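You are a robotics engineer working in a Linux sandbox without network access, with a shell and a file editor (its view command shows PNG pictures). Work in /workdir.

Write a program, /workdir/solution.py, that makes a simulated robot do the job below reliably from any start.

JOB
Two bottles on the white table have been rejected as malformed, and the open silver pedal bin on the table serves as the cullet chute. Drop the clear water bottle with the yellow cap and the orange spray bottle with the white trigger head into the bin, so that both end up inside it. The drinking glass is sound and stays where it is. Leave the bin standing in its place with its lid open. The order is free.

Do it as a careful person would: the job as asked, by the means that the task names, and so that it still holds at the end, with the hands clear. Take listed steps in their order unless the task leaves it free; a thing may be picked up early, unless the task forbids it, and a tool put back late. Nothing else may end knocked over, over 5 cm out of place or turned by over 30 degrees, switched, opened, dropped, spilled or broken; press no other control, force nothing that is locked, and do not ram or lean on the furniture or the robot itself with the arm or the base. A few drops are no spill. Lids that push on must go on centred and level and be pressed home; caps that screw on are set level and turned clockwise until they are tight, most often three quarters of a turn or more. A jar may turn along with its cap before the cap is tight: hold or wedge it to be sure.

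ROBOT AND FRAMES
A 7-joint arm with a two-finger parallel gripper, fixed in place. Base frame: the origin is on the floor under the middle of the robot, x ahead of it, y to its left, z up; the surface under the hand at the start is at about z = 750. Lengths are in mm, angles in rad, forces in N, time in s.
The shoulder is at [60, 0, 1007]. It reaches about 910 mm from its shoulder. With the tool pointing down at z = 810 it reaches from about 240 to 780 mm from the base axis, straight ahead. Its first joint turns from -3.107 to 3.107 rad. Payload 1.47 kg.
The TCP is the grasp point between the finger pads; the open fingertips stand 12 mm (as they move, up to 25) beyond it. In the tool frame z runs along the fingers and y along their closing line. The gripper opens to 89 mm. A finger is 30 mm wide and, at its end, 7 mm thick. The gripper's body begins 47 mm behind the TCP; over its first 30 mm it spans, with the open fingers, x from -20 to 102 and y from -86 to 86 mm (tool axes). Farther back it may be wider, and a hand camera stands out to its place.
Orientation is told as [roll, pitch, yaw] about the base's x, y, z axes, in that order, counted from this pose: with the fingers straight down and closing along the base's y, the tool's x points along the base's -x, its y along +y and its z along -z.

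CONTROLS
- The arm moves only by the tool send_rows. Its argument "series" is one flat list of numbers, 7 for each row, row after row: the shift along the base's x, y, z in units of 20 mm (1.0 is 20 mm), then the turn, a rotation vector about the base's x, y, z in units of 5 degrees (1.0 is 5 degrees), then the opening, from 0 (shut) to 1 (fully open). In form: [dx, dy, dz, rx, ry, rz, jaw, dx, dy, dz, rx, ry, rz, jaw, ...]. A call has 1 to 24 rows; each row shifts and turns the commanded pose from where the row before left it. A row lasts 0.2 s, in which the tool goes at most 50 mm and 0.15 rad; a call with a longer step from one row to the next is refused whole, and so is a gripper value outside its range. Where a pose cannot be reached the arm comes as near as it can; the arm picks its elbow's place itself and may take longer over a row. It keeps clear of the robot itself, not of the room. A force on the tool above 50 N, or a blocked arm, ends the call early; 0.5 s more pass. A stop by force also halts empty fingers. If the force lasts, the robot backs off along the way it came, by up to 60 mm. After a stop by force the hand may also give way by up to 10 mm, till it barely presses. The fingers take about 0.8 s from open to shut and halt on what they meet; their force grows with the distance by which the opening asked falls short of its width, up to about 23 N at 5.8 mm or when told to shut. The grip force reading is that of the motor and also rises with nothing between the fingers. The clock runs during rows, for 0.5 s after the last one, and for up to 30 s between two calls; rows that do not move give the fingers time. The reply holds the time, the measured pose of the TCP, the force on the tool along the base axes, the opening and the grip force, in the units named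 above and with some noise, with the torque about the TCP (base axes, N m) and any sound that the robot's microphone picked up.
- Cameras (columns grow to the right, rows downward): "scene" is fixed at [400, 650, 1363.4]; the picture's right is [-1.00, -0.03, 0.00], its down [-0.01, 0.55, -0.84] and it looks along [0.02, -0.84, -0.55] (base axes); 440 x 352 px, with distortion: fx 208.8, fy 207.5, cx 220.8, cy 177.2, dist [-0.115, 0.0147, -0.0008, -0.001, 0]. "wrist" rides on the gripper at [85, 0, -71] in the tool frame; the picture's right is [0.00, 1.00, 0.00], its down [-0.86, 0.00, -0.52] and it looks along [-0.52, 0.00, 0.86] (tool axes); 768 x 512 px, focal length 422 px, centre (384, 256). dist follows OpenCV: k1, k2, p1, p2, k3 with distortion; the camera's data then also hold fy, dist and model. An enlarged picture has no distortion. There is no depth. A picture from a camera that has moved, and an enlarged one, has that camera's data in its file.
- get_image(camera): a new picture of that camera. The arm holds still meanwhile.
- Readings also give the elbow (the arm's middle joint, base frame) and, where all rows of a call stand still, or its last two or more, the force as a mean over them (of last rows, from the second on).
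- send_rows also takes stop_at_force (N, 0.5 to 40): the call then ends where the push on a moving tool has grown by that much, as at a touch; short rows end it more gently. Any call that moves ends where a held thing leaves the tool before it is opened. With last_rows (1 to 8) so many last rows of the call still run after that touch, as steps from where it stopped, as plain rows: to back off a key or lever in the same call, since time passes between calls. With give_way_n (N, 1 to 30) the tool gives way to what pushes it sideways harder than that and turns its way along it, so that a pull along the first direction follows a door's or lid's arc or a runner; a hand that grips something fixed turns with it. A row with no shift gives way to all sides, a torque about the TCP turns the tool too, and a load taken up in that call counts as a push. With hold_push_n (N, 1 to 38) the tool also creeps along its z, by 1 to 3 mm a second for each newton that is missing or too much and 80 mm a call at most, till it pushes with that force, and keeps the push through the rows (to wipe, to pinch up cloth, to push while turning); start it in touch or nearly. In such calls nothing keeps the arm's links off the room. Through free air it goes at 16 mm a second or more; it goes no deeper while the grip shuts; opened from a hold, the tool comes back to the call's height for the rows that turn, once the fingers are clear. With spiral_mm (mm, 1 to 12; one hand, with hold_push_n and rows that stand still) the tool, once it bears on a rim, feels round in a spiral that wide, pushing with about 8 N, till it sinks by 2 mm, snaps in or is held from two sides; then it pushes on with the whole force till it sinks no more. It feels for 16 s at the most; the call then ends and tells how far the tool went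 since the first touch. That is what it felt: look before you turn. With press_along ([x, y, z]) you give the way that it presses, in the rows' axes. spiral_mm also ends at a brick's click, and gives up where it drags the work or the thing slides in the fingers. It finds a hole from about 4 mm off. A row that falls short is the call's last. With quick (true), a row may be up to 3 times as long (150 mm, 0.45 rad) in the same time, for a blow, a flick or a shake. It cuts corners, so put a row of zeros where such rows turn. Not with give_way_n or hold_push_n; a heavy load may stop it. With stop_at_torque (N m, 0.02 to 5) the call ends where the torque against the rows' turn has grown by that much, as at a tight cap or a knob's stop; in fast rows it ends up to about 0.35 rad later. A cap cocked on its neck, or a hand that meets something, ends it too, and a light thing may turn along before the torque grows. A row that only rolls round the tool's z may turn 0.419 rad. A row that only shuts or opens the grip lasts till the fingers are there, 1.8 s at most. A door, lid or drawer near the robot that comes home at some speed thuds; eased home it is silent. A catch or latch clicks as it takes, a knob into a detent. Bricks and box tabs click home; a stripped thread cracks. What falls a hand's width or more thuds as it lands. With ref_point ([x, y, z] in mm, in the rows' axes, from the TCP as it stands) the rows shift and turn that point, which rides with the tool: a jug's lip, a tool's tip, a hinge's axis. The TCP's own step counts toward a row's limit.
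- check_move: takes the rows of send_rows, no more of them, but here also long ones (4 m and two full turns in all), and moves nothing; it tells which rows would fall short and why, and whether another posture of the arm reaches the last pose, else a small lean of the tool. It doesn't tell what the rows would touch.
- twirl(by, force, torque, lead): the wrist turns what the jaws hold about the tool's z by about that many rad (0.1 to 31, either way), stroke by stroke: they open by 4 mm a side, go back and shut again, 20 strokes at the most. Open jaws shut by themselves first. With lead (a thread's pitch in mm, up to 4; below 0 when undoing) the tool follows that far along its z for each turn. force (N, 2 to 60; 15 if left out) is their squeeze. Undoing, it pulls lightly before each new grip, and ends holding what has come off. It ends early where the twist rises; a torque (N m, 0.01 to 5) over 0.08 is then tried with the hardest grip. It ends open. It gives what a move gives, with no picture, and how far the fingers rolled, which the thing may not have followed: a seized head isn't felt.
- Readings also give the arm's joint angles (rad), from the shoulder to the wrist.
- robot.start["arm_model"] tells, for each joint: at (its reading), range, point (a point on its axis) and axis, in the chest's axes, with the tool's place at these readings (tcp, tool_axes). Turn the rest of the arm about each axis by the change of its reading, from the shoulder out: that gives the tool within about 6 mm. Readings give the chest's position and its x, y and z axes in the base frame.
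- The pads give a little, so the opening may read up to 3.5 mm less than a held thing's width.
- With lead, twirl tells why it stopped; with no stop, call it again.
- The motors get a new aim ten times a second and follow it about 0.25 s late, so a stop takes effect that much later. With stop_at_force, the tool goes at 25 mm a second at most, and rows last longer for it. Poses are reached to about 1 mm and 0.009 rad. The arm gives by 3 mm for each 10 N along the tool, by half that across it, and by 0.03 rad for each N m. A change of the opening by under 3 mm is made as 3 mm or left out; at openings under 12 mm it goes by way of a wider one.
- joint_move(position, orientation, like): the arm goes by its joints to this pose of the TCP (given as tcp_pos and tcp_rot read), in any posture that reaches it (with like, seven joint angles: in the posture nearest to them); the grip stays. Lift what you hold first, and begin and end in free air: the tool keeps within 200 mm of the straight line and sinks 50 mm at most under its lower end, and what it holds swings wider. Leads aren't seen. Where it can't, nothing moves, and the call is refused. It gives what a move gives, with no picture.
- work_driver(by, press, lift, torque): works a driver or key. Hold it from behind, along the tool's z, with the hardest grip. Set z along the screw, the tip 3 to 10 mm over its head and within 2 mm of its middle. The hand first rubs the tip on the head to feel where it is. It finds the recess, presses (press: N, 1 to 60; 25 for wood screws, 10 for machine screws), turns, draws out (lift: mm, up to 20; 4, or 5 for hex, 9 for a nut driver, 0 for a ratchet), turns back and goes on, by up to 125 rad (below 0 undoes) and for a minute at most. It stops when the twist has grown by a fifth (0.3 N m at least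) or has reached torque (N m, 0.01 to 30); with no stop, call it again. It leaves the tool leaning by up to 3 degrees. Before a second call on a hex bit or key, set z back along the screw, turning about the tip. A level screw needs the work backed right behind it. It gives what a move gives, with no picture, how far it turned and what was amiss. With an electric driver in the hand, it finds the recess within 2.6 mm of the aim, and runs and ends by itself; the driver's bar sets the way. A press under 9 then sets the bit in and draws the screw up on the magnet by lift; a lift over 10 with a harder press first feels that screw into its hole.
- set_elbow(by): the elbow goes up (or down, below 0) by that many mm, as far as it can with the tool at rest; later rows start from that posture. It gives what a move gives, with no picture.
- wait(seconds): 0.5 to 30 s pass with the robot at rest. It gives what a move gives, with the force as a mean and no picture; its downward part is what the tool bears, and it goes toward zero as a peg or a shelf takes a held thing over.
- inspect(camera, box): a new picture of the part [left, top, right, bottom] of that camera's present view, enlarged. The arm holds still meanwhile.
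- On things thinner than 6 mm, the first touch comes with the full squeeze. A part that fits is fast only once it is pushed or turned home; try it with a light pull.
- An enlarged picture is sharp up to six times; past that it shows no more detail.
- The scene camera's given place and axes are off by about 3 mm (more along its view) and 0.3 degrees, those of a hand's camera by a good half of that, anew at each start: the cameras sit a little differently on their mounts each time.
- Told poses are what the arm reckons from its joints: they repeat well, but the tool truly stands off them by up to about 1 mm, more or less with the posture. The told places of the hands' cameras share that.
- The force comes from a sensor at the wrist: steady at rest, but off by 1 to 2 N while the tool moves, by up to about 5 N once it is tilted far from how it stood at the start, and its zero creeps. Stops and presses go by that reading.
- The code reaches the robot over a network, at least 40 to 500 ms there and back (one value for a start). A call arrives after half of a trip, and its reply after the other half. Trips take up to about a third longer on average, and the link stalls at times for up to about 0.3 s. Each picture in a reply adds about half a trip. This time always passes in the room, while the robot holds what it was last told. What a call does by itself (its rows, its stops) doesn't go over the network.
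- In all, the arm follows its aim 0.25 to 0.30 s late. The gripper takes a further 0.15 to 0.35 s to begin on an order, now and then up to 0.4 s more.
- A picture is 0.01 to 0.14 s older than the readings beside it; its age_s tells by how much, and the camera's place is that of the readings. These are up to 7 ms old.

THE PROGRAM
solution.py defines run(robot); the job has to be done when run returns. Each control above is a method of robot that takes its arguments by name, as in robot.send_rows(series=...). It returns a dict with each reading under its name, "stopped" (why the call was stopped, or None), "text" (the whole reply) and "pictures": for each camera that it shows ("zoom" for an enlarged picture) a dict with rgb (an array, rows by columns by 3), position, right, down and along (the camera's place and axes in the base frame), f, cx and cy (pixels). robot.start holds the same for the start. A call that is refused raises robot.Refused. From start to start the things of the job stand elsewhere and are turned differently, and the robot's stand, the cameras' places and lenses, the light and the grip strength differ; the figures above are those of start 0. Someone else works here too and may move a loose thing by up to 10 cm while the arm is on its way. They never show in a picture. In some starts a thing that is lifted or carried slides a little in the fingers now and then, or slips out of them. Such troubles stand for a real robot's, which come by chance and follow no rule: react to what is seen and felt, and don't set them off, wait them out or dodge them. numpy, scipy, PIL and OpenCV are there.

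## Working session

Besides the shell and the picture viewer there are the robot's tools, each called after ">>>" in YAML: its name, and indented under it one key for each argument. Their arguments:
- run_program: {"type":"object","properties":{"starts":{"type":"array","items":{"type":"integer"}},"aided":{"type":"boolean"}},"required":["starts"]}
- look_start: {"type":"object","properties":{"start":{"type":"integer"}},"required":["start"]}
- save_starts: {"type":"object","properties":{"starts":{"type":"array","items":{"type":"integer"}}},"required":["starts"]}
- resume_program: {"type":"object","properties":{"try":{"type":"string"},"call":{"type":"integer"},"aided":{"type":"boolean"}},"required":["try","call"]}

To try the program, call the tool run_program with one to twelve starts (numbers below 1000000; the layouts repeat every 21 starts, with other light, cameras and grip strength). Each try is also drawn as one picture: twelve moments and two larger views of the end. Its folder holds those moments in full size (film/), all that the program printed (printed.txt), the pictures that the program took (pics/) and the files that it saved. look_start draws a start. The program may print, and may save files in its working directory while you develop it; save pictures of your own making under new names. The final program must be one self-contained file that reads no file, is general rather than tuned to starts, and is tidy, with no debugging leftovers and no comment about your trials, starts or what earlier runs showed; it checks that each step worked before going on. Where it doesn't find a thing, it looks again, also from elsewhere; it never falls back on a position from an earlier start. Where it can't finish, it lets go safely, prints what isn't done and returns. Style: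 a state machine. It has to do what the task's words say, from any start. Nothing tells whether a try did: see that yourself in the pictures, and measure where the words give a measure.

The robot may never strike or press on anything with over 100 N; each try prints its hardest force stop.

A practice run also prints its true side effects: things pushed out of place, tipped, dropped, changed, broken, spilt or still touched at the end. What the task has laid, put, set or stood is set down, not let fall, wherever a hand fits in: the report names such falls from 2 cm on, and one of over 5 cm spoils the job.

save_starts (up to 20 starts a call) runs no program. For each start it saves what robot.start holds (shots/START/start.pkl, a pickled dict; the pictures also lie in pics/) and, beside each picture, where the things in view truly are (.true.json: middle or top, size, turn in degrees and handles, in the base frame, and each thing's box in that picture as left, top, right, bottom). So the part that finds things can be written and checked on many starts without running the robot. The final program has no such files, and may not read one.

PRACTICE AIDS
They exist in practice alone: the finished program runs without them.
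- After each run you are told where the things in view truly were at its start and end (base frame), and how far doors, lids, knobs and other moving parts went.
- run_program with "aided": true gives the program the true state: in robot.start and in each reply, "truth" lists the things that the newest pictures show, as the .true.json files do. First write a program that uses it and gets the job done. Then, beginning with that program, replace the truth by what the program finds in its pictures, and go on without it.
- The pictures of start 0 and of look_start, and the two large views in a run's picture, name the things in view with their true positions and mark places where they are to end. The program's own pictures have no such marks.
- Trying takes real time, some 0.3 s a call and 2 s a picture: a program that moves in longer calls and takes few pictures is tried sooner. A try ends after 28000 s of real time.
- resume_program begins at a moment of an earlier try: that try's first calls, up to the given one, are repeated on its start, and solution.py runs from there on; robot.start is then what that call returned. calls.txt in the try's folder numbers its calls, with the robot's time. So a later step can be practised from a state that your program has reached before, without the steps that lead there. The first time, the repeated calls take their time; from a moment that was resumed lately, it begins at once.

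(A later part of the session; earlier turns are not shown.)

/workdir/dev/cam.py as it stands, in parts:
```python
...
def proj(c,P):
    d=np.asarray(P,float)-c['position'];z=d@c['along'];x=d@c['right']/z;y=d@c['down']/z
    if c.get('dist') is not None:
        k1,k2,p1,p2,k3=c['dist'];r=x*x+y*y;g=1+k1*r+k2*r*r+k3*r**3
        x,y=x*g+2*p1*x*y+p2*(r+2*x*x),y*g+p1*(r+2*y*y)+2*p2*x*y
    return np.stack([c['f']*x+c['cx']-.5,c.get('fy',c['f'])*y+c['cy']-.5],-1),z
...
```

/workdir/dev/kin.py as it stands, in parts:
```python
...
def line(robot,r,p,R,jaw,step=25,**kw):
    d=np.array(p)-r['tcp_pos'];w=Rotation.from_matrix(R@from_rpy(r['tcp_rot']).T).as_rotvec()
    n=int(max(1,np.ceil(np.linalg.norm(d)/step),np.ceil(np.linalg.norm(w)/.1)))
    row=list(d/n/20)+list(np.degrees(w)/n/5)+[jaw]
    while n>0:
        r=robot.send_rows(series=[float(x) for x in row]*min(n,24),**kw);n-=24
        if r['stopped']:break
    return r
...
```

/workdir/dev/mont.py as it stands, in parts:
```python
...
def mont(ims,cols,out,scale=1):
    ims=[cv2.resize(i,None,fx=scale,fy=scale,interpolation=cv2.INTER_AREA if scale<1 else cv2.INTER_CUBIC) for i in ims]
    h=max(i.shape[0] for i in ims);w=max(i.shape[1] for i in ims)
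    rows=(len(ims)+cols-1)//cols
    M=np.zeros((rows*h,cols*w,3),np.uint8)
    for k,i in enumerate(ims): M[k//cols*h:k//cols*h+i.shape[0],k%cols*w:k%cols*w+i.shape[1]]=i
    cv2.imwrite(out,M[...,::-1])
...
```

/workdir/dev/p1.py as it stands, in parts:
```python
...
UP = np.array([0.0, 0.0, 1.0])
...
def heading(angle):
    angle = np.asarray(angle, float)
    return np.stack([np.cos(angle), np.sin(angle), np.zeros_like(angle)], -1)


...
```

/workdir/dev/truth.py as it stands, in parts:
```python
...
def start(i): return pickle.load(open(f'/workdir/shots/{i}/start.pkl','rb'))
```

```bash
cd /workdir && cat dev/aided.py dev/cam.py dev/truth.py dev/mont.py dev/mm.py dev/slides.py
```

```text
# ---- aided job (development only)
import pickle,time
np.set_printoptions(precision=2,suppress=True,linewidth=200)
class Lost(Exception): pass
class Job:
    def __init__(s,robot):
        s.robot=robot;s.r=robot.start;s.arm=Arm(robot.start);s.T={};s.log=[];s.note('start',robot.start);s.hold=None
    def note(s,what,r):
        s.log.append((what,{k:v for k,v in r.items() if k not in('pictures',)}))
        for t in r.get('truth',[]):
            o=s.T.get(t['name'])
            if o and t['name'] in('water bottle','small spray bottle','pedal bin','tumbler') and not getattr(s,'hold',None) and length(np.subtract(o['centre'],t['centre']))>8 and t['centre'][2]==o['centre'][2]:
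                print('MOVED',t['name'],o['centre'],t['centre'],o['yaw'],t['yaw'],'at',what,s.phase,s.r['clock'],s.r['tcp_pos'],r.get('tcp_pos'))
            s.T[t['name']]=t
    @property
    def q(s): return np.array(s.r['joint angles'])
    def do(s,what,r):
        s.note(what,r);s.r=r
        if r['stopped']: print('STOP',s.phase,r['stopped'],r['tcp_pos'],r['force'])
        if 'heard' in r and s.phase!='release': print('HEARD',s.phase,r['heard'])
        if s.hold and r['grip_width']<s.hold.width-10: print('LOST',s.phase,r['clock']-s.t0,r['tcp_pos']);raise Lost
    def look(s,*cams):
        for c in cams: s.note(c+':'+s.phase,s.robot.get_image(camera=c))
    def follow(s,way):
        for a,b in zip(way,way[1:]):
            n=int(np.ceil(np.abs(b-a).max()/.6))
            for q in np.linspace(a,b,n+1)[1:]:
                p,R=s.arm.tool(q)
                s.do('jm',s.robot.joint_move(position=p[0].tolist(),orientation=Rotation.from_matrix(R[0]@TOOL_DOWN).as_euler('xyz').tolist(),like=q.tolist()))
                dev=length(s.arm.balls(q,NO_BALLS)[0]-s.arm.balls(s.q,NO_BALLS)[0]).max()
                if dev>32: print('DEV',s.phase,round(dev),q,s.q)
    def travel(s,space,goal):
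        way,c=plan_route(space,s.q,goal);s.follow(way)
    def slide(s,p,opening,step=20,R=None,**kw):
        d=p-np.array(s.r['tcp_pos']);n=int(np.ceil(length(d)/step))
        w=np.zeros(3) if R is None else Rotation.from_matrix(R@s.arm.tool(s.q)[1][0].T).as_rotvec(degrees=True)
        s.do('rows',s.robot.send_rows(series=np.r_[d/n/20,w/n/5,opening/89].tolist()*n,**kw))
    def world(s):
        b=s.T['pedal bin'];s.bin=Bin(np.r_[b['centre'][:2],750.],np.radians(b['yaw']+90));s.B={}
        t=s.T['water bottle']
        if t['tilt']<5 and t['centre'][2]<860: s.B[WATER]=Bottle(WATER,np.r_[t['centre'][:2],750.],np.eye(3))
        t=s.T['small spray bottle'];a=np.radians(t['yaw']+180)
        if t['tilt']<5 and t['centre'][2]<866: s.B[SPRAY]=Bottle(SPRAY,np.r_[t['centre'][:2],750.]-8.3*heading(a),about_z(a))
    def space(s,but=None): return Space(s.arm,s.bin,np.vstack([NO_BALLS]+[b.balls for k,b in s.B.items() if k is not but]))
    def lookout(s,az):
        return s.arm.reach((s.arm.shoulder+290*heading(az)+490*UP)[None],tool_axes(az,.87)[None])[0][0]
    def peeks(s):
        P=[];A=[];C=[]
        for az in s.arm.azimuth(s.bin.foot)+np.radians([-60,-30,0,30,60]):
          for h in (1290,1350):
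            for d in heading(full_turn(8)):
                c=s.bin.foot*[1,1,0]+45*d+h*UP;R=tool_axes(az,.47-(45*d@heading(az))/450);P.append(c-R@[85,0,-71]);A.append(R);C.append(c)
        q,ok=s.arm.reach(np.array(P),np.array(A));room=s.space().clearance(q);C=np.array(C)
        cost=np.where(ok&(room>20),s.arm.strain(q)+2*crowding(room),np.inf)
        i=np.argmin(cost+length(q-s.q));j=np.argmin(cost+length(q-q[i])+np.maximum(80-length((C-C[i])[:,:2]),0)/10)
        return [q[k] for k in (i,j) if np.isfinite(cost[k])]
    def one(s):
        s.world();plans={k:plan_pick(s.space(k),b,s.contents) for k,b in s.B.items()}
        k=min((k for k in plans if plans[k]),key=lambda k:plans[k].cost);p=plans[k];b=s.B[k];g=p.grasp
        for s.phase,q in(('hover',p.hover),('before',p.before)):
            s.travel(s.space(),q);s.look('wrist');s.world()
            if s.B[k].shift_from(b)>5: return
        s.phase='approach';s.slide(g.point,89,15,g.axes);s.look('wrist');s.world()
        if s.B[k].shift_from(b)>5: s.slide(g.point-75*g.axes[:,2],89);return
        s.phase='shut';s.do('shut',s.robot.send_rows(series=[0]*7));s.hold=g.hold;s.t0=s.r['clock']
        s.phase='lift';s.slide(g.point+130*UP,0,22);s.look('wrist','scene')
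        sp=s.space(k);c,route,drop=plan_carry(sp,g.hold,s.q,plan_drops(sp,g.hold,s.contents))
        s.phase='carry';s.follow(route);s.look('wrist')
        s.phase='lower';P,R=s.arm.tool(drop.way[-1]);s.slide(P[0],0,20,R[0],stop_at_force=4)
        s.phase='release';s.hold=None;s.do('open',s.robot.send_rows(series=[0]*6+[g.hold.release_opening/89]))
        s.phase='retreat';s.slide(np.array(s.r['tcp_pos'])*[1,1,0]+UP*min(max(1170,s.r['tcp_pos'][2]+30),1345),g.hold.release_opening,25)
        s.do('open',s.robot.send_rows(series=[0]*6+[1]))
        s.B.pop(k);s.phase='peek'
        for q in s.peeks(): s.travel(s.space(),q);s.look('wrist')
        t=s.T['water bottle' if k is WATER else 'small spray bottle']
        c=np.array(t['centre']);top=np.array(s.T['lid']['centre']) if k is WATER else c+[0,0,t['foot_top_z'][1]-c[2]-15]
        s.contents=np.column_stack([np.linspace(2*c-top,top,6),[25]*6])
    def run(s):
        s.phase='rise';az=np.clip(s.arm.azimuth(s.r["tcp_pos"]),-.8,.8);s.slide(s.arm.shoulder+170*heading(az)+372*UP,89,25)
        azs=[-.6,.1,.8] if az<.1 else [.8,.1,-.6]
        s.phase='survey'
        for a in azs: s.travel(Space(s.arm),s.lookout(a));s.look('wrist')
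        s.look('scene');s.contents=NO_BALLS
        for n in range(6):
            s.world()
            if not s.B: break
            try: s.one()
            except Lost:
                s.hold=None;s.phase='lost';s.do('w',s.robot.wait(seconds=3));s.do('open',s.robot.send_rows(series=[0]*6+[1]));s.look('wrist')
                for a in azs: s.travel(replace(s.space(),into_bin=True),s.lookout(a));s.look('wrist')
                s.look('scene');print([(t['name'],t['centre'],t.get('tilt')) for t in s.T.values()])
def run(robot):
    j=Job(robot)
    try: j.run()
    finally: pickle.dump(j.log,open('log.pkl','wb'))
import sys;sys.path.insert(0,'dev')
from kin import *
from mont import mont
import json
def load(f):
    c=json.load(open(f[:-4]+'.json'));c={k:(np.array(v) if isinstance(v,list) else v) for k,v in c.items()};c['rgb']=cv2.imread(f)[...,::-1].copy();return c
def proj(c,P):
    d=np.asarray(P,float)-c['position'];z=d@c['along'];x=d@c['right']/z;y=d@c['down']/z
    if c.get('dist') is not None:
        k1,k2,p1,p2,k3=c['dist'];r=x*x+y*y;g=1+k1*r+k2*r*r+k3*r**3
        x,y=x*g+2*p1*x*y+p2*(r+2*x*x),y*g+p1*(r+2*y*y)+2*p2*x*y
    return np.stack([c['f']*x+c['cx']-.5,c.get('fy',c['f'])*y+c['cy']-.5],-1),z
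def rect(c,o,u,v,ur,vr,s=3,gam=1):
    U,V=np.meshgrid(np.arange(ur[0],ur[1],1/s),np.arange(vr[1],vr[0],-1/s))
    P=np.array(o)+U[...,None]*np.array(u)+V[...,None]*np.array(v)
    m=proj(c,P)[0].astype(np.float32);im=cv2.remap(c['rgb'],m[...,0],m[...,1],cv2.INTER_CUBIC)
    im=(255*(im/255)**gam).astype(np.uint8);g=im.copy()
    for a in range(ur[0],ur[1],10):
        cv2.line(g,(int((a-ur[0])*s),0),(int((a-ur[0])*s),9999),(0,255,255) if a%50 else (0,0,255),1)
    for a in range(vr[0],vr[1],10):
        cv2.line(g,(0,int((vr[1]-a)*s)),(9999,int((vr[1]-a)*s)),(0,255,255) if a%50 else (0,0,255),1)
    im=cv2.addWeighted(im,.7,g,.3,0)
    for a in range(ur[0],ur[1],10):
        if a%50==0: cv2.putText(im,str(a),(int((a-ur[0])*s),12),0,.45,(0,255,0),1)
    for a in range(vr[0],vr[1],10):
        if a%50==0: cv2.putText(im,str(a),(0,int((vr[1]-a)*s)),0,.45,(0,255,0),1)
    return im
import json,pickle,numpy as np
def things(i):
    D={}
    for c in('scene','wrist'):
        for t in json.load(open(f'/workdir/shots/{i}/pics/000_{c}.true.json'))['things']: D[t['name']]=t
    return D
def start(i): return pickle.load(open(f'/workdir/shots/{i}/start.pkl','rb'))
import sys,pickle,numpy as np,cv2,os
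def mont(ims,cols,out,scale=1):
    ims=[cv2.resize(i,None,fx=scale,fy=scale,interpolation=cv2.INTER_AREA if scale<1 else cv2.INTER_CUBIC) for i in ims]
    h=max(i.shape[0] for i in ims);w=max(i.shape[1] for i in ims)
    rows=(len(ims)+cols-1)//cols
    M=np.zeros((rows*h,cols*w,3),np.uint8)
    for k,i in enumerate(ims): M[k//cols*h:k//cols*h+i.shape[0],k%cols*w:k%cols*w+i.shape[1]]=i
    cv2.imwrite(out,M[...,::-1])
if __name__=='__main__':
  for c,cols,sc in(('scene',4,1),('wrist',4,.62)):
    ims=[]
    for i in range(21):
        if not os.path.exists(f'shots/{i}/start.pkl'): continue
        s=pickle.load(open(f'shots/{i}/start.pkl','rb'))
        im=s['pictures'][c]['rgb'].copy(); cv2.putText(im,str(i),(5,30),0,1,(0,255,0),2); ims.append(im)
    mont(ims,cols,f'dev/m_{c}.png',sc)
import sys,cv2;sys.path.insert(0,'dev')
from mont import mont
out,cols,sc=sys.argv[1],int(sys.argv[2]),float(sys.argv[3])
ims=[]
for f in sys.argv[4:]:
    im=cv2.imread(f)[...,::-1].copy(); cv2.putText(im,'/'.join(f.split('/')[-3::2]),(5,20),0,.55,(0,255,0),1); ims.append(im)
mont(ims,cols,out,sc)
import pickle,glob,sys,numpy as np
for f in sorted(glob.glob(sys.argv[1]+'/log.pkl')):
    L=pickle.load(open(f,'rb'));name=None;out=''
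    for w,r in L:
        if 'clock' not in r: continue
        T={t['name']:t for t in r.get('truth',[])}
        if w=='shut': name='water bottle' if r['grip_width']>27 else 'small spray bottle';z0=None;out+=' | '+name[:5];last=0;t0=r['clock']
        if w=='open':name=None
        if name and name in T:
            z=T[name]['centre'][2]-r['tcp_pos'][2]
            if z0 is None:z0=z
            if abs(z-z0-last)>2.5: last=z-z0;out+=f" {w}@{r['clock']-t0:.0f}s dz{last:.0f} tilt{T[name]['tilt']} w{r['grip_width']} z{r['tcp_pos'][2]:.0f}"
    if 'dz' in out: print(f,out)
```

```bash
cd /workdir && python dev/slides.py 'runs/00[678]*'; ls runs/008_start17 runs/008_start17/pics | head -80; cat runs/008_start17/printed.txt; cat runs/008_start29/printed.txt; cat runs/006_start19/printed.txt; ls runs/004_start0/pics runs/005_start0/pics
```

```text
runs/006_start19/log.pkl  | water | small rows@2s dz-6 tilt0 w24.1 z1092 jm@7s dz-325 tilt91 w0.0 z1200
runs/007_start6/log.pkl  | water | small jm@10s dz-7 tilt1 w24.0 z1405
runs/008_start16/log.pkl  | small jm@12s dz-5 tilt2 w23.9 z1356 jm@16s dz-12 tilt2 w23.9 z1433 | water
runs/008_start17/log.pkl  | small rows@2s dz-188 tilt83 w0.0 z1083 | water
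runs/008_start29/log.pkl  | water | small rows@2s dz-114 tilt2 w0.0 z1074 | small jm@7s dz-310 tilt58 w0.0 z1237
runs/008_start17:
calls.txt
film
film.png
log.pkl
pics
printed.txt
solution.py

runs/008_start17/pics:
000_scene.json
000_scene.png
000_wrist.json
000_wrist.png
008_wrist.json
008_wrist.png
012_wrist.json
012_wrist.png
015_wrist.json
015_wrist.png
016_scene.json
016_scene.png
021_wrist.json
021_wrist.png
023_wrist.json
023_wrist.png
026_wrist.json
026_wrist.png
032_wrist.json
032_wrist.png
036_wrist.json
036_wrist.png
039_wrist.json
039_wrist.png
043_wrist.json
043_wrist.png
044_scene.json
044_scene.png
050_wrist.json
050_wrist.png
052_wrist.json
052_wrist.png
055_wrist.json
055_wrist.png
058_wrist.json
058_wrist.png
059_scene.json
059_scene.png
064_wrist.json
064_wrist.png
071_wrist.json
071_wrist.png
074_wrist.json
074_wrist.png
STOP lift stopped in row 6: the held thing left the tool; the commanded pose is now the measured one [660.1, 419.5, 1083.2] [0.0, 0.1, -0.6]
LOST lift 1.7999999999999972 [660.1, 419.5, 1083.2]
[('water bottle', [500.0, 184.0, 856.0], 0), ('pedal bin', [524.0, -31.0, 922.0], 0), ('small spray bottle', [817.0, 460.0, 795.0], 83), ('pedal bin lid', [496.0, -176.0, 1224.0], None), ('lid', [500.0, 184.0, 960.0], 0), ('tumbler', [700.0, 538.0, 796.0], 0), ('pedal', [552.0, 116.0, 789.0], None), ('left notepad cover', [971.0, 475.0, 755.0], None), ('yellow notepad', [970.0, 476.0, 752.0], 0)]
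STOP lift stopped in row 7: the held thing left the tool; the commanded pose is now the measured one [533.2, 605.4, 1073.8] [0.5, -0.1, 0.4]
LOST lift 2.0 [533.2, 605.4, 1073.8]
[('water bottle', [412.0, -151.0, 880.0], 0), ('pedal bin', [476.0, -152.0, 922.0], 0), ('small spray bottle', [535.0, 609.0, 862.0], 0), ('lid', [412.0, -151.0, 984.0], 0), ('pedal bin lid', [624.0, -149.0, 1224.0], None), ('tumbler', [700.0, 550.0, 796.0], 0), ('pedal', [326.0, -155.0, 789.0], None), ('small spray bottle trigger', [555.0, 586.0, 930.0], None)]
STOP carry the held thing left the tool; the commanded pose is now the measured one [501.2, 537.5, 1237.0] [0.9, -0.6, 0.5]
HEARD carry thud
LOST carry 6.699999999999989 [501.2, 537.5, 1237.0]
[('water bottle', [412.0, -151.0, 880.0], 0), ('pedal bin', [476.0, -152.0, 922.0], 0), ('small spray bottle', [636.0, 534.0, 828.0], 58), ('lid', [412.0, -151.0, 984.0], 0), ('pedal bin lid', [624.0, -149.0, 1224.0], None), ('tumbler', [700.0, 550.0, 796.0], 0), ('pedal', [326.0, -155.0, 789.0], None), ('small spray bottle trigger', [555.0, 586.0, 930.0], None)]
water bottle lean 45 gc 0
 width 30.4 24.9 [2.4, -1.9, 4.1]
 lifted 30.4 [1.9, -1.9, -4.0] drift 10
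 lowered 90 t 24 drift 3 room [43.95]
 in bin [-59.  -2. 130.] aim [-62.   0. 506.] tilt 0 [774.0, 987.0]
spray bottle lean 60 gc 0.7
 width 24.1 25.2 [2.0, 0.0, 2.6]
 lifted 24.1 [2.4, -0.3, -2.6] drift 3
STOP carry the held thing left the tool; the commanded pose is now the measured one [680.6, -212.1, 1199.9] [2.3, -0.6, 2.2]
HEARD carry thud
LOST carry 7.299999999999997 [680.6, -212.1, 1199.9]
[('water bottle', [264.0, -602.0, 880.0], 0), ('pedal bin', [323.0, -600.0, 922.0], 0), ('small spray bottle', [691.0, -387.0, 772.0], 95), ('pedal bin lid', [367.0, -458.0, 1224.0], None), ('small spray bottle trigger', [632.0, -191.0, 1053.0], None), ('lid', [264.0, -602.0, 984.0], 0), ('tumbler', [810.0, -321.0, 796.0], 0), ('left notepad cover', [881.0, -633.0, 755.0], None), ('pedal', [278.0, -743.0, 789.0], None)]
runs/004_start0/pics:
000_scene.json
000_scene.png
000_wrist.json
000_wrist.png
001_zoom.json
001_zoom.png
002_zoom.json
002_zoom.png
003_zoom.json
003_zoom.png
006_wrist.json
006_wrist.png
008_wrist.json
008_wrist.png
012_zoom.json
012_zoom.png
016_wrist.json
016_wrist.png
021_scene.json
021_scene.png
023_wrist.json
023_wrist.png
026_wrist.json
026_wrist.png
029_wrist.json
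029_wrist.png
033_wrist.json
033_wrist.png

runs/005_start0/pics:
000_scene.json
000_scene.png
000_wrist.json
000_wrist.png
005_wrist.json
005_wrist.png
006_scene.json
006_scene.png
008_wrist.json
008_wrist.png
009_scene.json
009_scene.png
010_zoom.json
010_zoom.png
012_scene.json
012_scene.png
013_zoom.json
013_zoom.png
015_zoom.json
015_zoom.png
016_wrist.json
016_wrist.png
019_zoom.json
019_zoom.png
021_zoom.json
021_zoom.png
024_scene.json
024_scene.png
028_wrist.json
028_wrist.png
029_scene.json
029_scene.png
031_wrist.json
031_wrist.png
032_scene.json
032_scene.png
034_wrist.json
034_wrist.png
036_wrist.json
036_wrist.png
039_wrist.json
039_wrist.png
041_wrist.json
041_wrist.png
047_wrist.json
047_wrist.png
052_zoom.json
052_zoom.png
056_zoom.json
056_zoom.png
069_scene.json
069_scene.png
```

```bash
cd /workdir && python dev/mm.py dev/a.png 3 0.6 runs/005_start0/pics/0{10,13,15,19,21}_zoom.png runs/005_start0/pics/0{16,28,31,34}_wrist.png
```

```text
(no output)
```

View /workdir/dev/a.png

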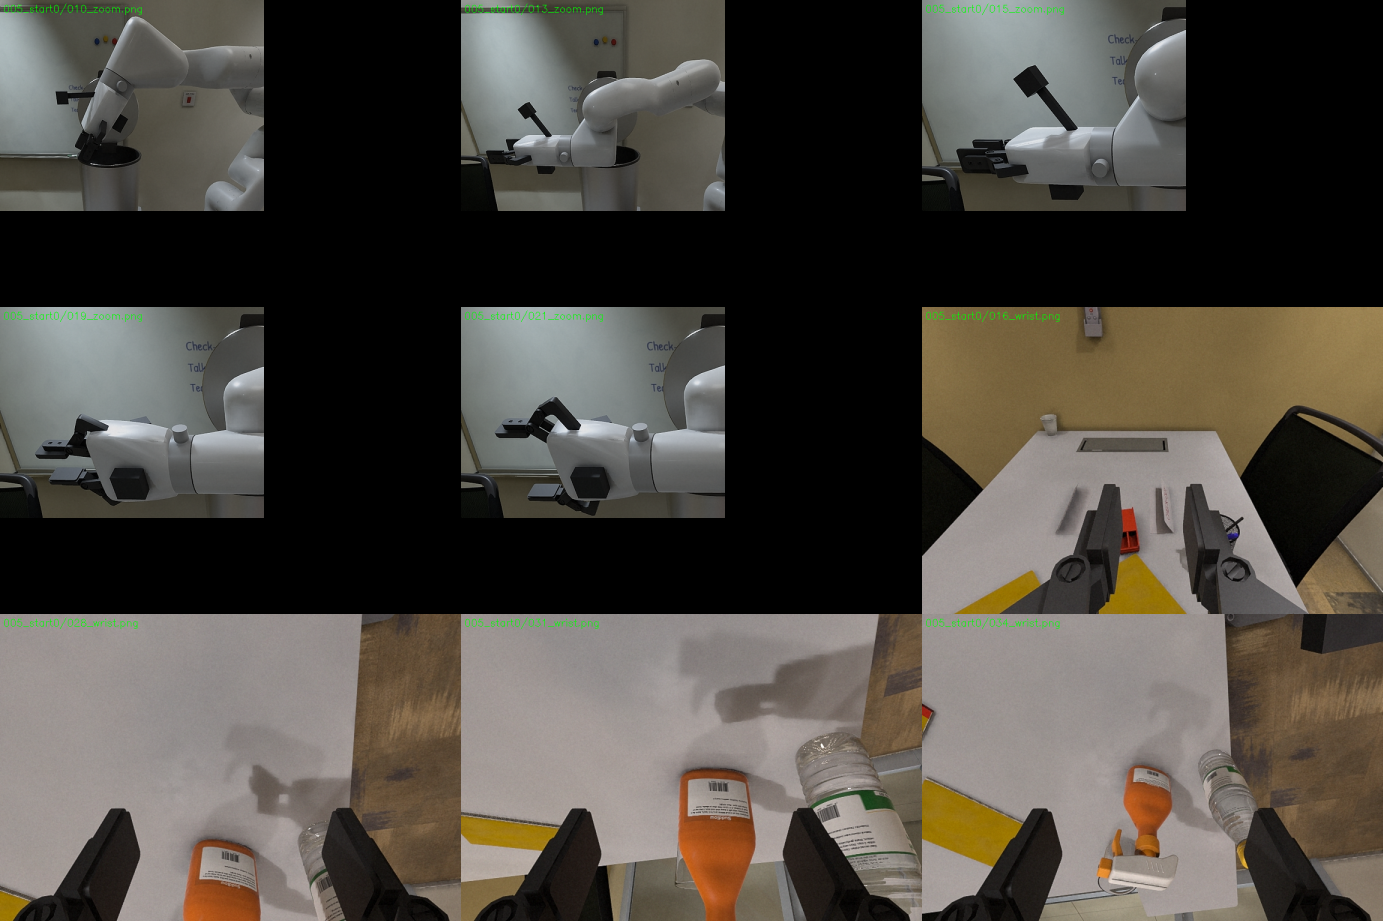

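```bash
cd /workdir && python dev/mm.py dev/a.png 3 0.66 runs/004_start0/pics/00{1,2,3}_zoom.png runs/004_start0/pics/0{06,08,16}_wrist.png runs/008_start29/pics/*_wrist.png; python - <<'E'
import glob
print(sorted(glob.glob('/workdir/runs/008_start29/pics/*_wrist.png')))
E
cd /workdir; python dev/mm.py dev/a.png 3 0.66 runs/004_start0/pics/00{1,2,3}_zoom.png runs/004_start0/pics/0{06,08,16}_wrist.png runs/008_start17/pics/0{21,23,26}_wrist.png
```

```text
['/workdir/runs/008_start29/pics/000_wrist.png', '/workdir/runs/008_start29/pics/008_wrist.png', '/workdir/runs/008_start29/pics/012_wrist.png', '/workdir/runs/008_start29/pics/015_wrist.png', '/workdir/runs/008_start29/pics/021_wrist.png', '/workdir/runs/008_start29/pics/024_wrist.png', '/workdir/runs/008_start29/pics/026_wrist.png', '/workdir/runs/008_start29/pics/030_wrist.png', '/workdir/runs/008_start29/pics/037_wrist.png', '/workdir/runs/008_start29/pics/046_wrist.png', '/workdir/runs/008_start29/pics/049_wrist.png', '/workdir/runs/008_start29/pics/056_wrist.png', '/workdir/runs/008_start29/pics/058_wrist.png', '/workdir/runs/008_start29/pics/060_wrist.png', '/workdir/runs/008_start29/pics/067_wrist.png', '/workdir/runs/008_start29/pics/072_wrist.png', '/workdir/runs/008_start29/pics/076_wrist.png', '/workdir/runs/008_start29/pics/079_wrist.png', '/workdir/runs/008_start29/pics/085_wrist.png', '/workdir/runs/008_start29/pics/087_wrist.png', '/workdir/runs/008_start29/pics/090_wrist.png', '/workdir/runs/008_start29/pics/093_wrist.png', '/workdir/runs/008_start29/pics/099_wrist.png', '/workdir/runs/008_start29/pics/102_wrist.png', '/workdir/runs/008_start29/pics/106_wrist.png', '/workdir/runs/008_start29/pics/109_wrist.png']
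```

View /workdir/dev/a.png

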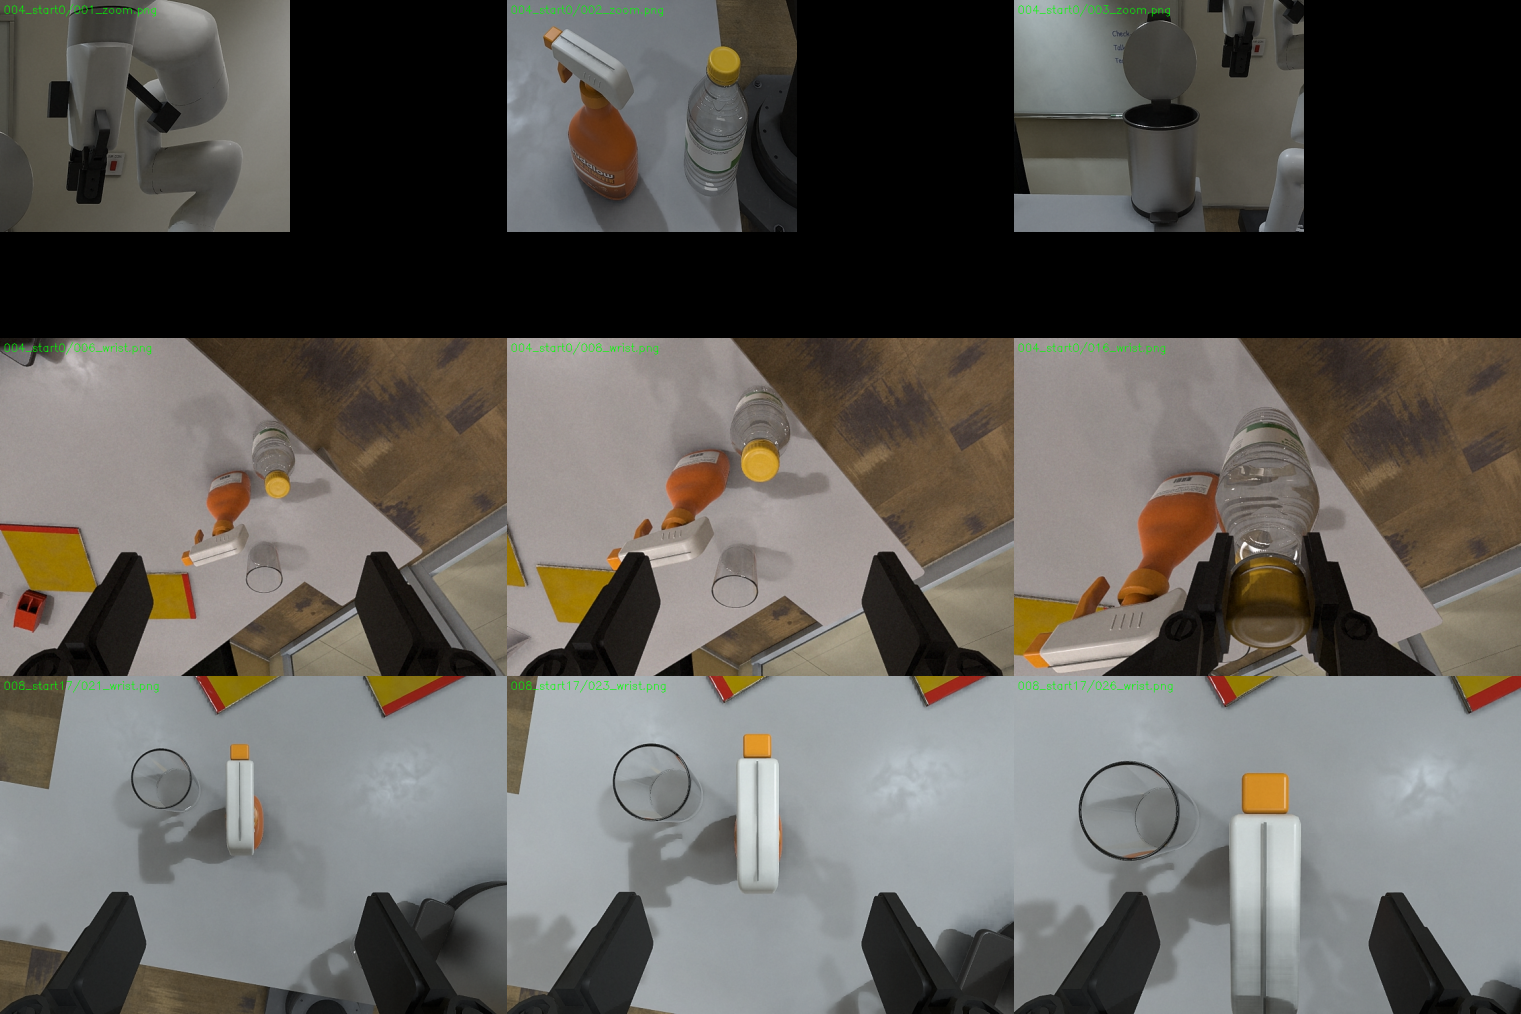

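```bash
cd /workdir && cat > dev/data.py <<'E'
import pickle,glob,json,cv2,numpy as np,os
def load(f):
    c=json.load(open(f[:-4]+'.json'));c['rgb']=cv2.imread(f)[...,::-1].copy();return c
def shots(run):
    """list of dict(cam,phase,file,truth(all known),seen,reply)"""
    L=pickle.load(open(run+'/log.pkl','rb'));F=sorted(f for f in glob.glob(run+'/pics/*.png') if not os.path.basename(f).startswith('000'))
    T={};out=[];k=0;last=L[0][1]
    for w,r in L:
        for t in r.get('truth',[]): T[t['name']]=t
        if 'tcp_pos' in r: last=r
        if w=='start':
            for c in('scene','wrist'): out.append(dict(cam=c,phase='start',file=f'{run}/pics/000_{c}.png',truth=dict(T),reply=r))
        if ':' in w:
            c,p=w.split(':');assert c in F[k]
            out.append(dict(cam=c,phase=p,file=F[k],truth=dict(T),seen=[t['name'] for t in r.get('truth',[])],reply=last));k+=1
    return out
RUNS=sorted(glob.glob('/workdir/runs/00[678]_*'))
E
python - <<'E'
import sys;sys.path.insert(0,'dev')
from data import *;from mont import mont
ims=[]
for r in RUNS[::4]:
    S=shots(r)
    for s in S:
        if s['phase']=='survey':
            im=load(s['file'])['rgb']
            if s['cam']=='scene': im=cv2.resize(im,(640,512))
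            cv2.putText(im,r[-8:],(5,30),0,1,(0,255,0),2);ims.append(im)
mont(ims,4,'dev/a.png',.55)
print(json.load(open(S[2]['file'][:-4]+'.json')),json.load(open(S[0]['file'][:-4]+'.json')))
print(S[5]['truth'])
from truth import *
print({k:(v if k!='rgb' else 0) for k,v in start(3)['pictures']['scene'].items()},{k:(v if k!='rgb' else 0) for k,v in start(3)['pictures']['wrist'].items()})
E
```

```text
{'position': [261.3, 208.7, 1608.3], 'right': [0.7177, -0.6963, 0.0015], 'down': [-0.6596, -0.6805, -0.3192], 'along': [0.2233, 0.2281, -0.9477], 'f': 422.3, 'cx': 384.0, 'cy': 256.0, 'age_s': 0.037} {'position': [50.0, 650.0, 1363.3], 'right': [-0.5029, -0.8644, 0.0], 'down': [-0.4482, 0.2608, -0.855], 'along': [0.739, -0.43, -0.5186], 'f': 199.2, 'cx': 220.8, 'cy': 177.2, 'fy': 198.0, 'dist': [-0.115, 0.0147, -0.0008, -0.001, 0], 'model': 'radial', 'age_s': 0.029}
{'water bottle': {'name': 'water bottle', 'centre': [496.0, 454.0, 856.0], 'size': [64.0, 64.0, 213.0], 'yaw': 135.0, 'tilt': 0, 'foot_top_z': [750.0, 963.0]}, 'pedal bin': {'name': 'pedal bin', 'centre': [532.0, 19.0, 922.0], 'size': [250.0, 250.0, 345.0], 'yaw': 86.0, 'tilt': 0, 'foot_top_z': [750.0, 1095.0]}, 'small spray bottle': {'name': 'small spray bottle', 'centre': [455.0, 636.0, 862.0], 'size': [99.0, 52.0, 225.0], 'yaw': -129.0, 'tilt': 0, 'foot_top_z': [750.0, 975.0]}, 'pedal bin lid': {'name': 'pedal bin lid', 'centre': [384.0, 30.0, 1224.0], 'handles': [[387.0, 30.0, 1360.0]], 'moves': 'turns', 'axis': [-0.08, -1.0, 0.0], 'pivot': [407.0, 28.0, 1099.0], 'now': 94.0, 'shut_open': [0.0, 94.0]}}
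{'position': array([  50. ,  500. , 1523.4]), 'right': array([-0.964, -0.266,  0.   ]), 'down': array([-0.144 ,  0.5218, -0.8408]), 'along': array([ 0.2236, -0.8106, -0.5413]), 'f': 217.7, 'cx': 220.8, 'cy': 177.2, 'fy': 216.5, 'dist': array([-0.115 ,  0.0147, -0.0008, -0.001 ,  0.    ]), 'model': 'radial', 'age_s': 0.022, 'rgb': 0} {'position': array([ 225.2,   71.8, 1357.7]), 'right': array([-1.9e-03,  1.0e+00, -4.0e-04]), 'down': array([0.856 , 0.0018, 0.517 ]), 'along': array([ 5.17e-01,  6.00e-04, -8.56e-01]), 'f': 422.3, 'cx': 384.0, 'cy': 256.0, 'age_s': 0.049, 'rgb': 0}
```

View /workdir/dev/a.png

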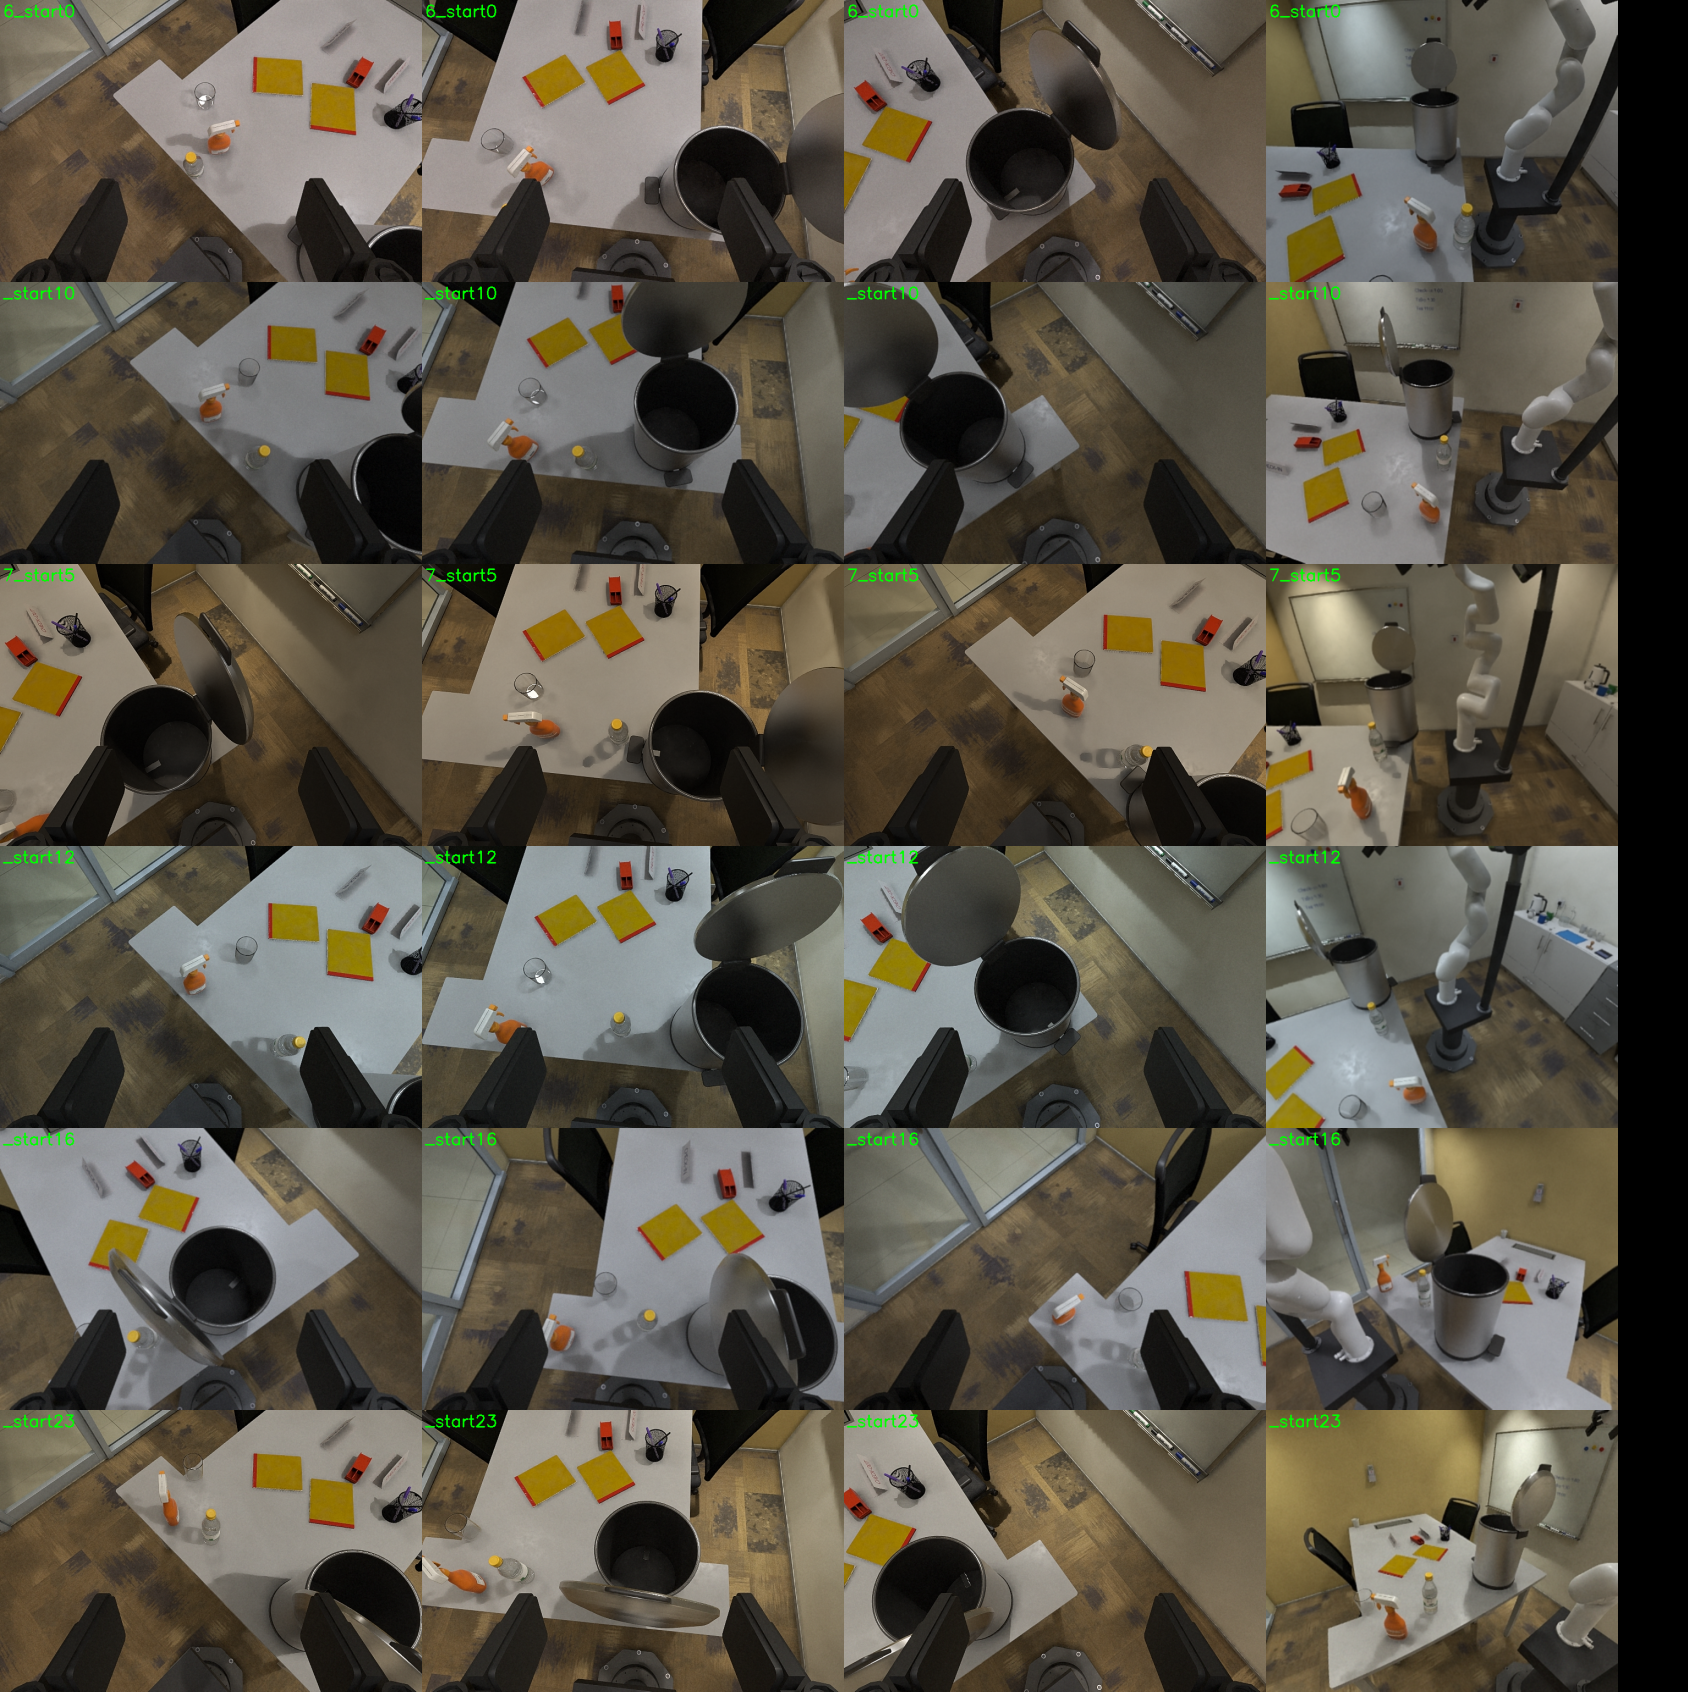

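```bash
cd /workdir && cat > dev/c1.py <<'E'
import sys;sys.path.insert(0,'dev')
from data import *
from cam import proj
from p1 import *
def white(ims):
    px=np.vstack([i[::4,::4].reshape(-1,3) for i in ims]).astype(float)
    lo=px.min(1);px=px[(lo>np.percentile(lo,82))&(px.max(1)<250)]
    return np.median(px,0)
def hs(p):
    h=cv2.cvtColor(p.astype(np.float32).reshape(-1,1,3),cv2.COLOR_RGB2HSV).reshape(-1,3);return h
out={}
H=np.zeros((100,140))
for r in RUNS:
    S=shots(r);W=[s for s in S if s['cam']=='wrist']
    w=white([load(s['file'])['rgb'] for s in W if s['phase']=='survey'])
    res={}
    for s in W:
        if s['phase'] not in('survey','hover','before'): continue
        c=load(s['file']);c={k:np.array(v) for k,v in c.items()};im=cv2.GaussianBlur(c['rgb'].astype(np.float32),(0,0),.8)/w
        T=s['truth'];P={}
        if 'water bottle' in s['seen'] and T['water bottle']['centre'][2]==856: P['cap']=np.r_[T['water bottle']['centre'][:2],962]
        if 'small spray bottle' in s['seen'] and T['small spray bottle']['centre'][2]==862:
            t=T['small spray bottle'];h=heading(np.radians(t['yaw']+180));o=np.r_[t['centre'][:2],750]-8.3*h
            P['body']=o+90*UP;P['nozzle']=o+52*h+214*UP;P['head']=o+215*UP
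        if 'yellow notepad' in s['seen']: P['pad']=np.array(T['yellow notepad']['centre'])
        for k,p in P.items():
            (u,v),z=proj(c,p)
            if 0<u<767 and 0<v<320:
                x=hs(im[int(v+.5),int(u+.5)])[0]
                if x[1]>.4 or k=='head': res.setdefault(k,[]).append(x)
        if s['phase']=='survey':
            x=hs(im);x=x[x[:,2]>.25];H+=np.histogram2d(x[:,1],x[:,0],[100,140],[[0,1],[0,70]])[0]
    print(r[-8:],w,' '.join(f"{k} h{np.min(v,0)[0]:.0f}-{np.max(v,0)[0]:.0f} s{np.min(v,0)[1]:.2f}-{np.max(v,0)[1]:.2f} v{np.min(v,0)[2]:.1f}-{np.max(v,0)[2]:.1f}" if k!='head' else f'head v{np.min(v,0)[2]:.1f}-{np.max(v,0)[2]:.1f}' for k,v in sorted(res.items())))
im=cv2.applyColorMap((np.log1p(H)/np.log1p(H.max())*255).astype(np.uint8),cv2.COLORMAP_TURBO);im=cv2.resize(im,None,fx=6,fy=6,interpolation=0)
for h in range(0,70,10): cv2.putText(im,str(h),(h*12,12),0,.4,(255,255,255));cv2.line(im,(h*12,0),(h*12,600),(255,255,255))
for s in range(0,100,10): cv2.putText(im,str(s),(0,s*6),0,.4,(255,255,255));cv2.line(im,(0,s*6),(840,s*6),(255,255,255))
cv2.imwrite('dev/a.png',im)
E
python dev/c1.py
```

```text
6_start0 [166. 158. 156.] body h24-24 s0.83-0.83 v0.9-1.0 cap h44-45 s0.75-0.90 v0.7-1.3 head v1.1-1.3 nozzle h31-34 s0.66-0.80 v1.3-1.4
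_start19 [138. 135. 122.] body h24-31 s0.85-0.89 v0.7-0.8 cap h45-46 s0.76-0.82 v1.3-1.4 head v1.2-1.4 nozzle h29-33 s0.66-0.82 v1.4-1.4
6_start2 [155. 157. 159.] body h24-25 s0.83-0.88 v0.9-1.0 cap h44-45 s0.65-0.77 v1.3-1.4 head v0.7-1.2 nozzle h32-33 s0.66-0.75 v1.2-1.4
6_start8 [130. 135. 138.] body h24-24 s0.82-0.85 v0.9-0.9 cap h43-45 s0.70-0.78 v1.3-1.4 head v0.9-1.3 nozzle h28-31 s0.55-0.76 v1.2-1.3
_start10 [128. 129. 130.] body h24-24 s0.84-0.84 v0.9-0.9 cap h44-45 s0.68-0.79 v1.3-1.4 head v1.1-1.3 nozzle h30-33 s0.72-0.84 v0.9-1.3
_start11 [167. 166. 170.] body h23-24 s0.78-0.82 v0.9-1.0 cap h45-45 s0.79-0.80 v1.0-1.3 head v0.9-1.3 nozzle h28-31 s0.49-0.76 v1.1-1.2
7_start3 [154. 148. 141.] body h24-25 s0.85-0.88 v0.9-0.9 cap h42-43 s0.63-0.78 v1.0-1.1 head v1.2-1.3 nozzle h30-32 s0.60-0.84 v0.9-1.3
7_start4 [130. 133. 130.] body h24-25 s0.83-0.86 v1.0-1.1 cap h42-45 s0.46-0.80 v1.0-1.6 head v0.8-1.5 nozzle h29-30 s0.42-0.59 v1.3-1.4
7_start5 [151. 140. 123.] body h24-25 s0.83-0.86 v0.7-0.9 cap h44-46 s0.64-0.79 v1.2-1.4 head v1.0-1.3 nozzle h32-34 s0.65-0.85 v1.1-1.3
7_start6 [122. 118. 117.] body h24-25 s0.83-0.88 v0.6-0.8 cap h42-44 s0.60-0.79 v1.1-1.3 head v0.5-1.0 nozzle h27-33 s0.53-0.89 v0.8-1.0
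7_start7 [119. 125. 128.] body h23-24 s0.84-0.85 v0.7-0.9 cap h44-45 s0.74-0.82 v1.3-1.4 head v0.7-1.4 nozzle h29-31 s0.65-0.83 v1.2-1.3
7_start9 [130. 130. 132.] body h24-24 s0.85-0.86 v0.9-0.9 cap h44-45 s0.75-0.82 v1.0-1.4 head v1.0-1.3 nozzle h29-34 s0.55-0.84 v1.3-1.5
_start12 [152. 162. 165.] body h24-24 s0.84-0.84 v0.9-0.9 cap h44-45 s0.70-0.76 v1.2-1.4 head v0.8-1.2 nozzle h31-34 s0.65-0.81 v1.2-1.4
_start13 [158. 161. 157.] body h22-25 s0.79-0.86 v0.7-0.9 cap h42-45 s0.48-0.81 v0.9-1.5 head v0.9-1.3 nozzle h28-33 s0.51-0.85 v0.9-1.3
_start14 [125. 135. 141.] body h25-31 s0.77-0.86 v0.8-1.1 cap h44-45 s0.63-0.78 v1.4-1.5 head v1.0-1.3 nozzle h31-34 s0.70-0.88 v1.2-1.3
_start15 [134. 132. 130.] body h24-24 s0.82-0.84 v0.9-0.9 cap h44-45 s0.66-0.81 v1.2-1.5 head v0.8-1.3 nozzle h32-34 s0.73-0.86 v1.1-1.3
_start16 [154. 158. 163.] cap h44-44 s0.73-0.75 v1.3-1.3 head v0.6-0.9 nozzle h32-32 s0.70-0.70 v1.3-1.3
_start17 [153. 159. 162.] body h24-24 s0.82-0.84 v1.0-1.0 cap h43-45 s0.62-0.77 v1.3-1.4 head v0.8-1.4 nozzle h31-35 s0.56-0.83 v1.2-1.5
_start18 [145. 141. 136.] body h24-24 s0.86-0.86 v0.7-0.7 cap h44-44 s0.71-0.76 v1.2-1.2 head v0.9-1.1 nozzle h32-33 s0.72-0.82 v1.2-1.4
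_start20 [133. 137. 139.] body h26-26 s0.89-0.89 v0.6-0.6 cap h41-44 s0.50-0.83 v0.9-1.1 head v0.8-0.9 nozzle h29-32 s0.69-0.82 v1.0-1.1
_start23 [161. 155. 146.] body h25-26 s0.86-0.89 v0.9-1.1 cap h45-46 s0.68-0.78 v1.2-1.4 head v0.8-1.1 nozzle h32-33 s0.64-0.78 v1.2-1.3
_start25 [116. 124. 123.] body h24-25 s0.84-0.86 v1.0-1.1 cap h41-45 s0.48-0.80 v1.1-1.5 head v1.2-1.5 nozzle h28-32 s0.53-0.77 v1.3-1.5
_start29 [163. 162. 152.] body h24-29 s0.70-0.86 v0.8-1.0 cap h43-46 s0.66-0.79 v1.2-1.4 head v0.7-1.3 nozzle h31-33 s0.63-0.81 v1.1-1.2
_start40 [146. 145. 140.] body h23-30 s0.81-0.86 v0.7-0.9 cap h44-45 s0.76-0.80 v1.4-1.5 head v0.8-1.4 nozzle h30-32 s0.66-0.74 v1.3-1.5
```

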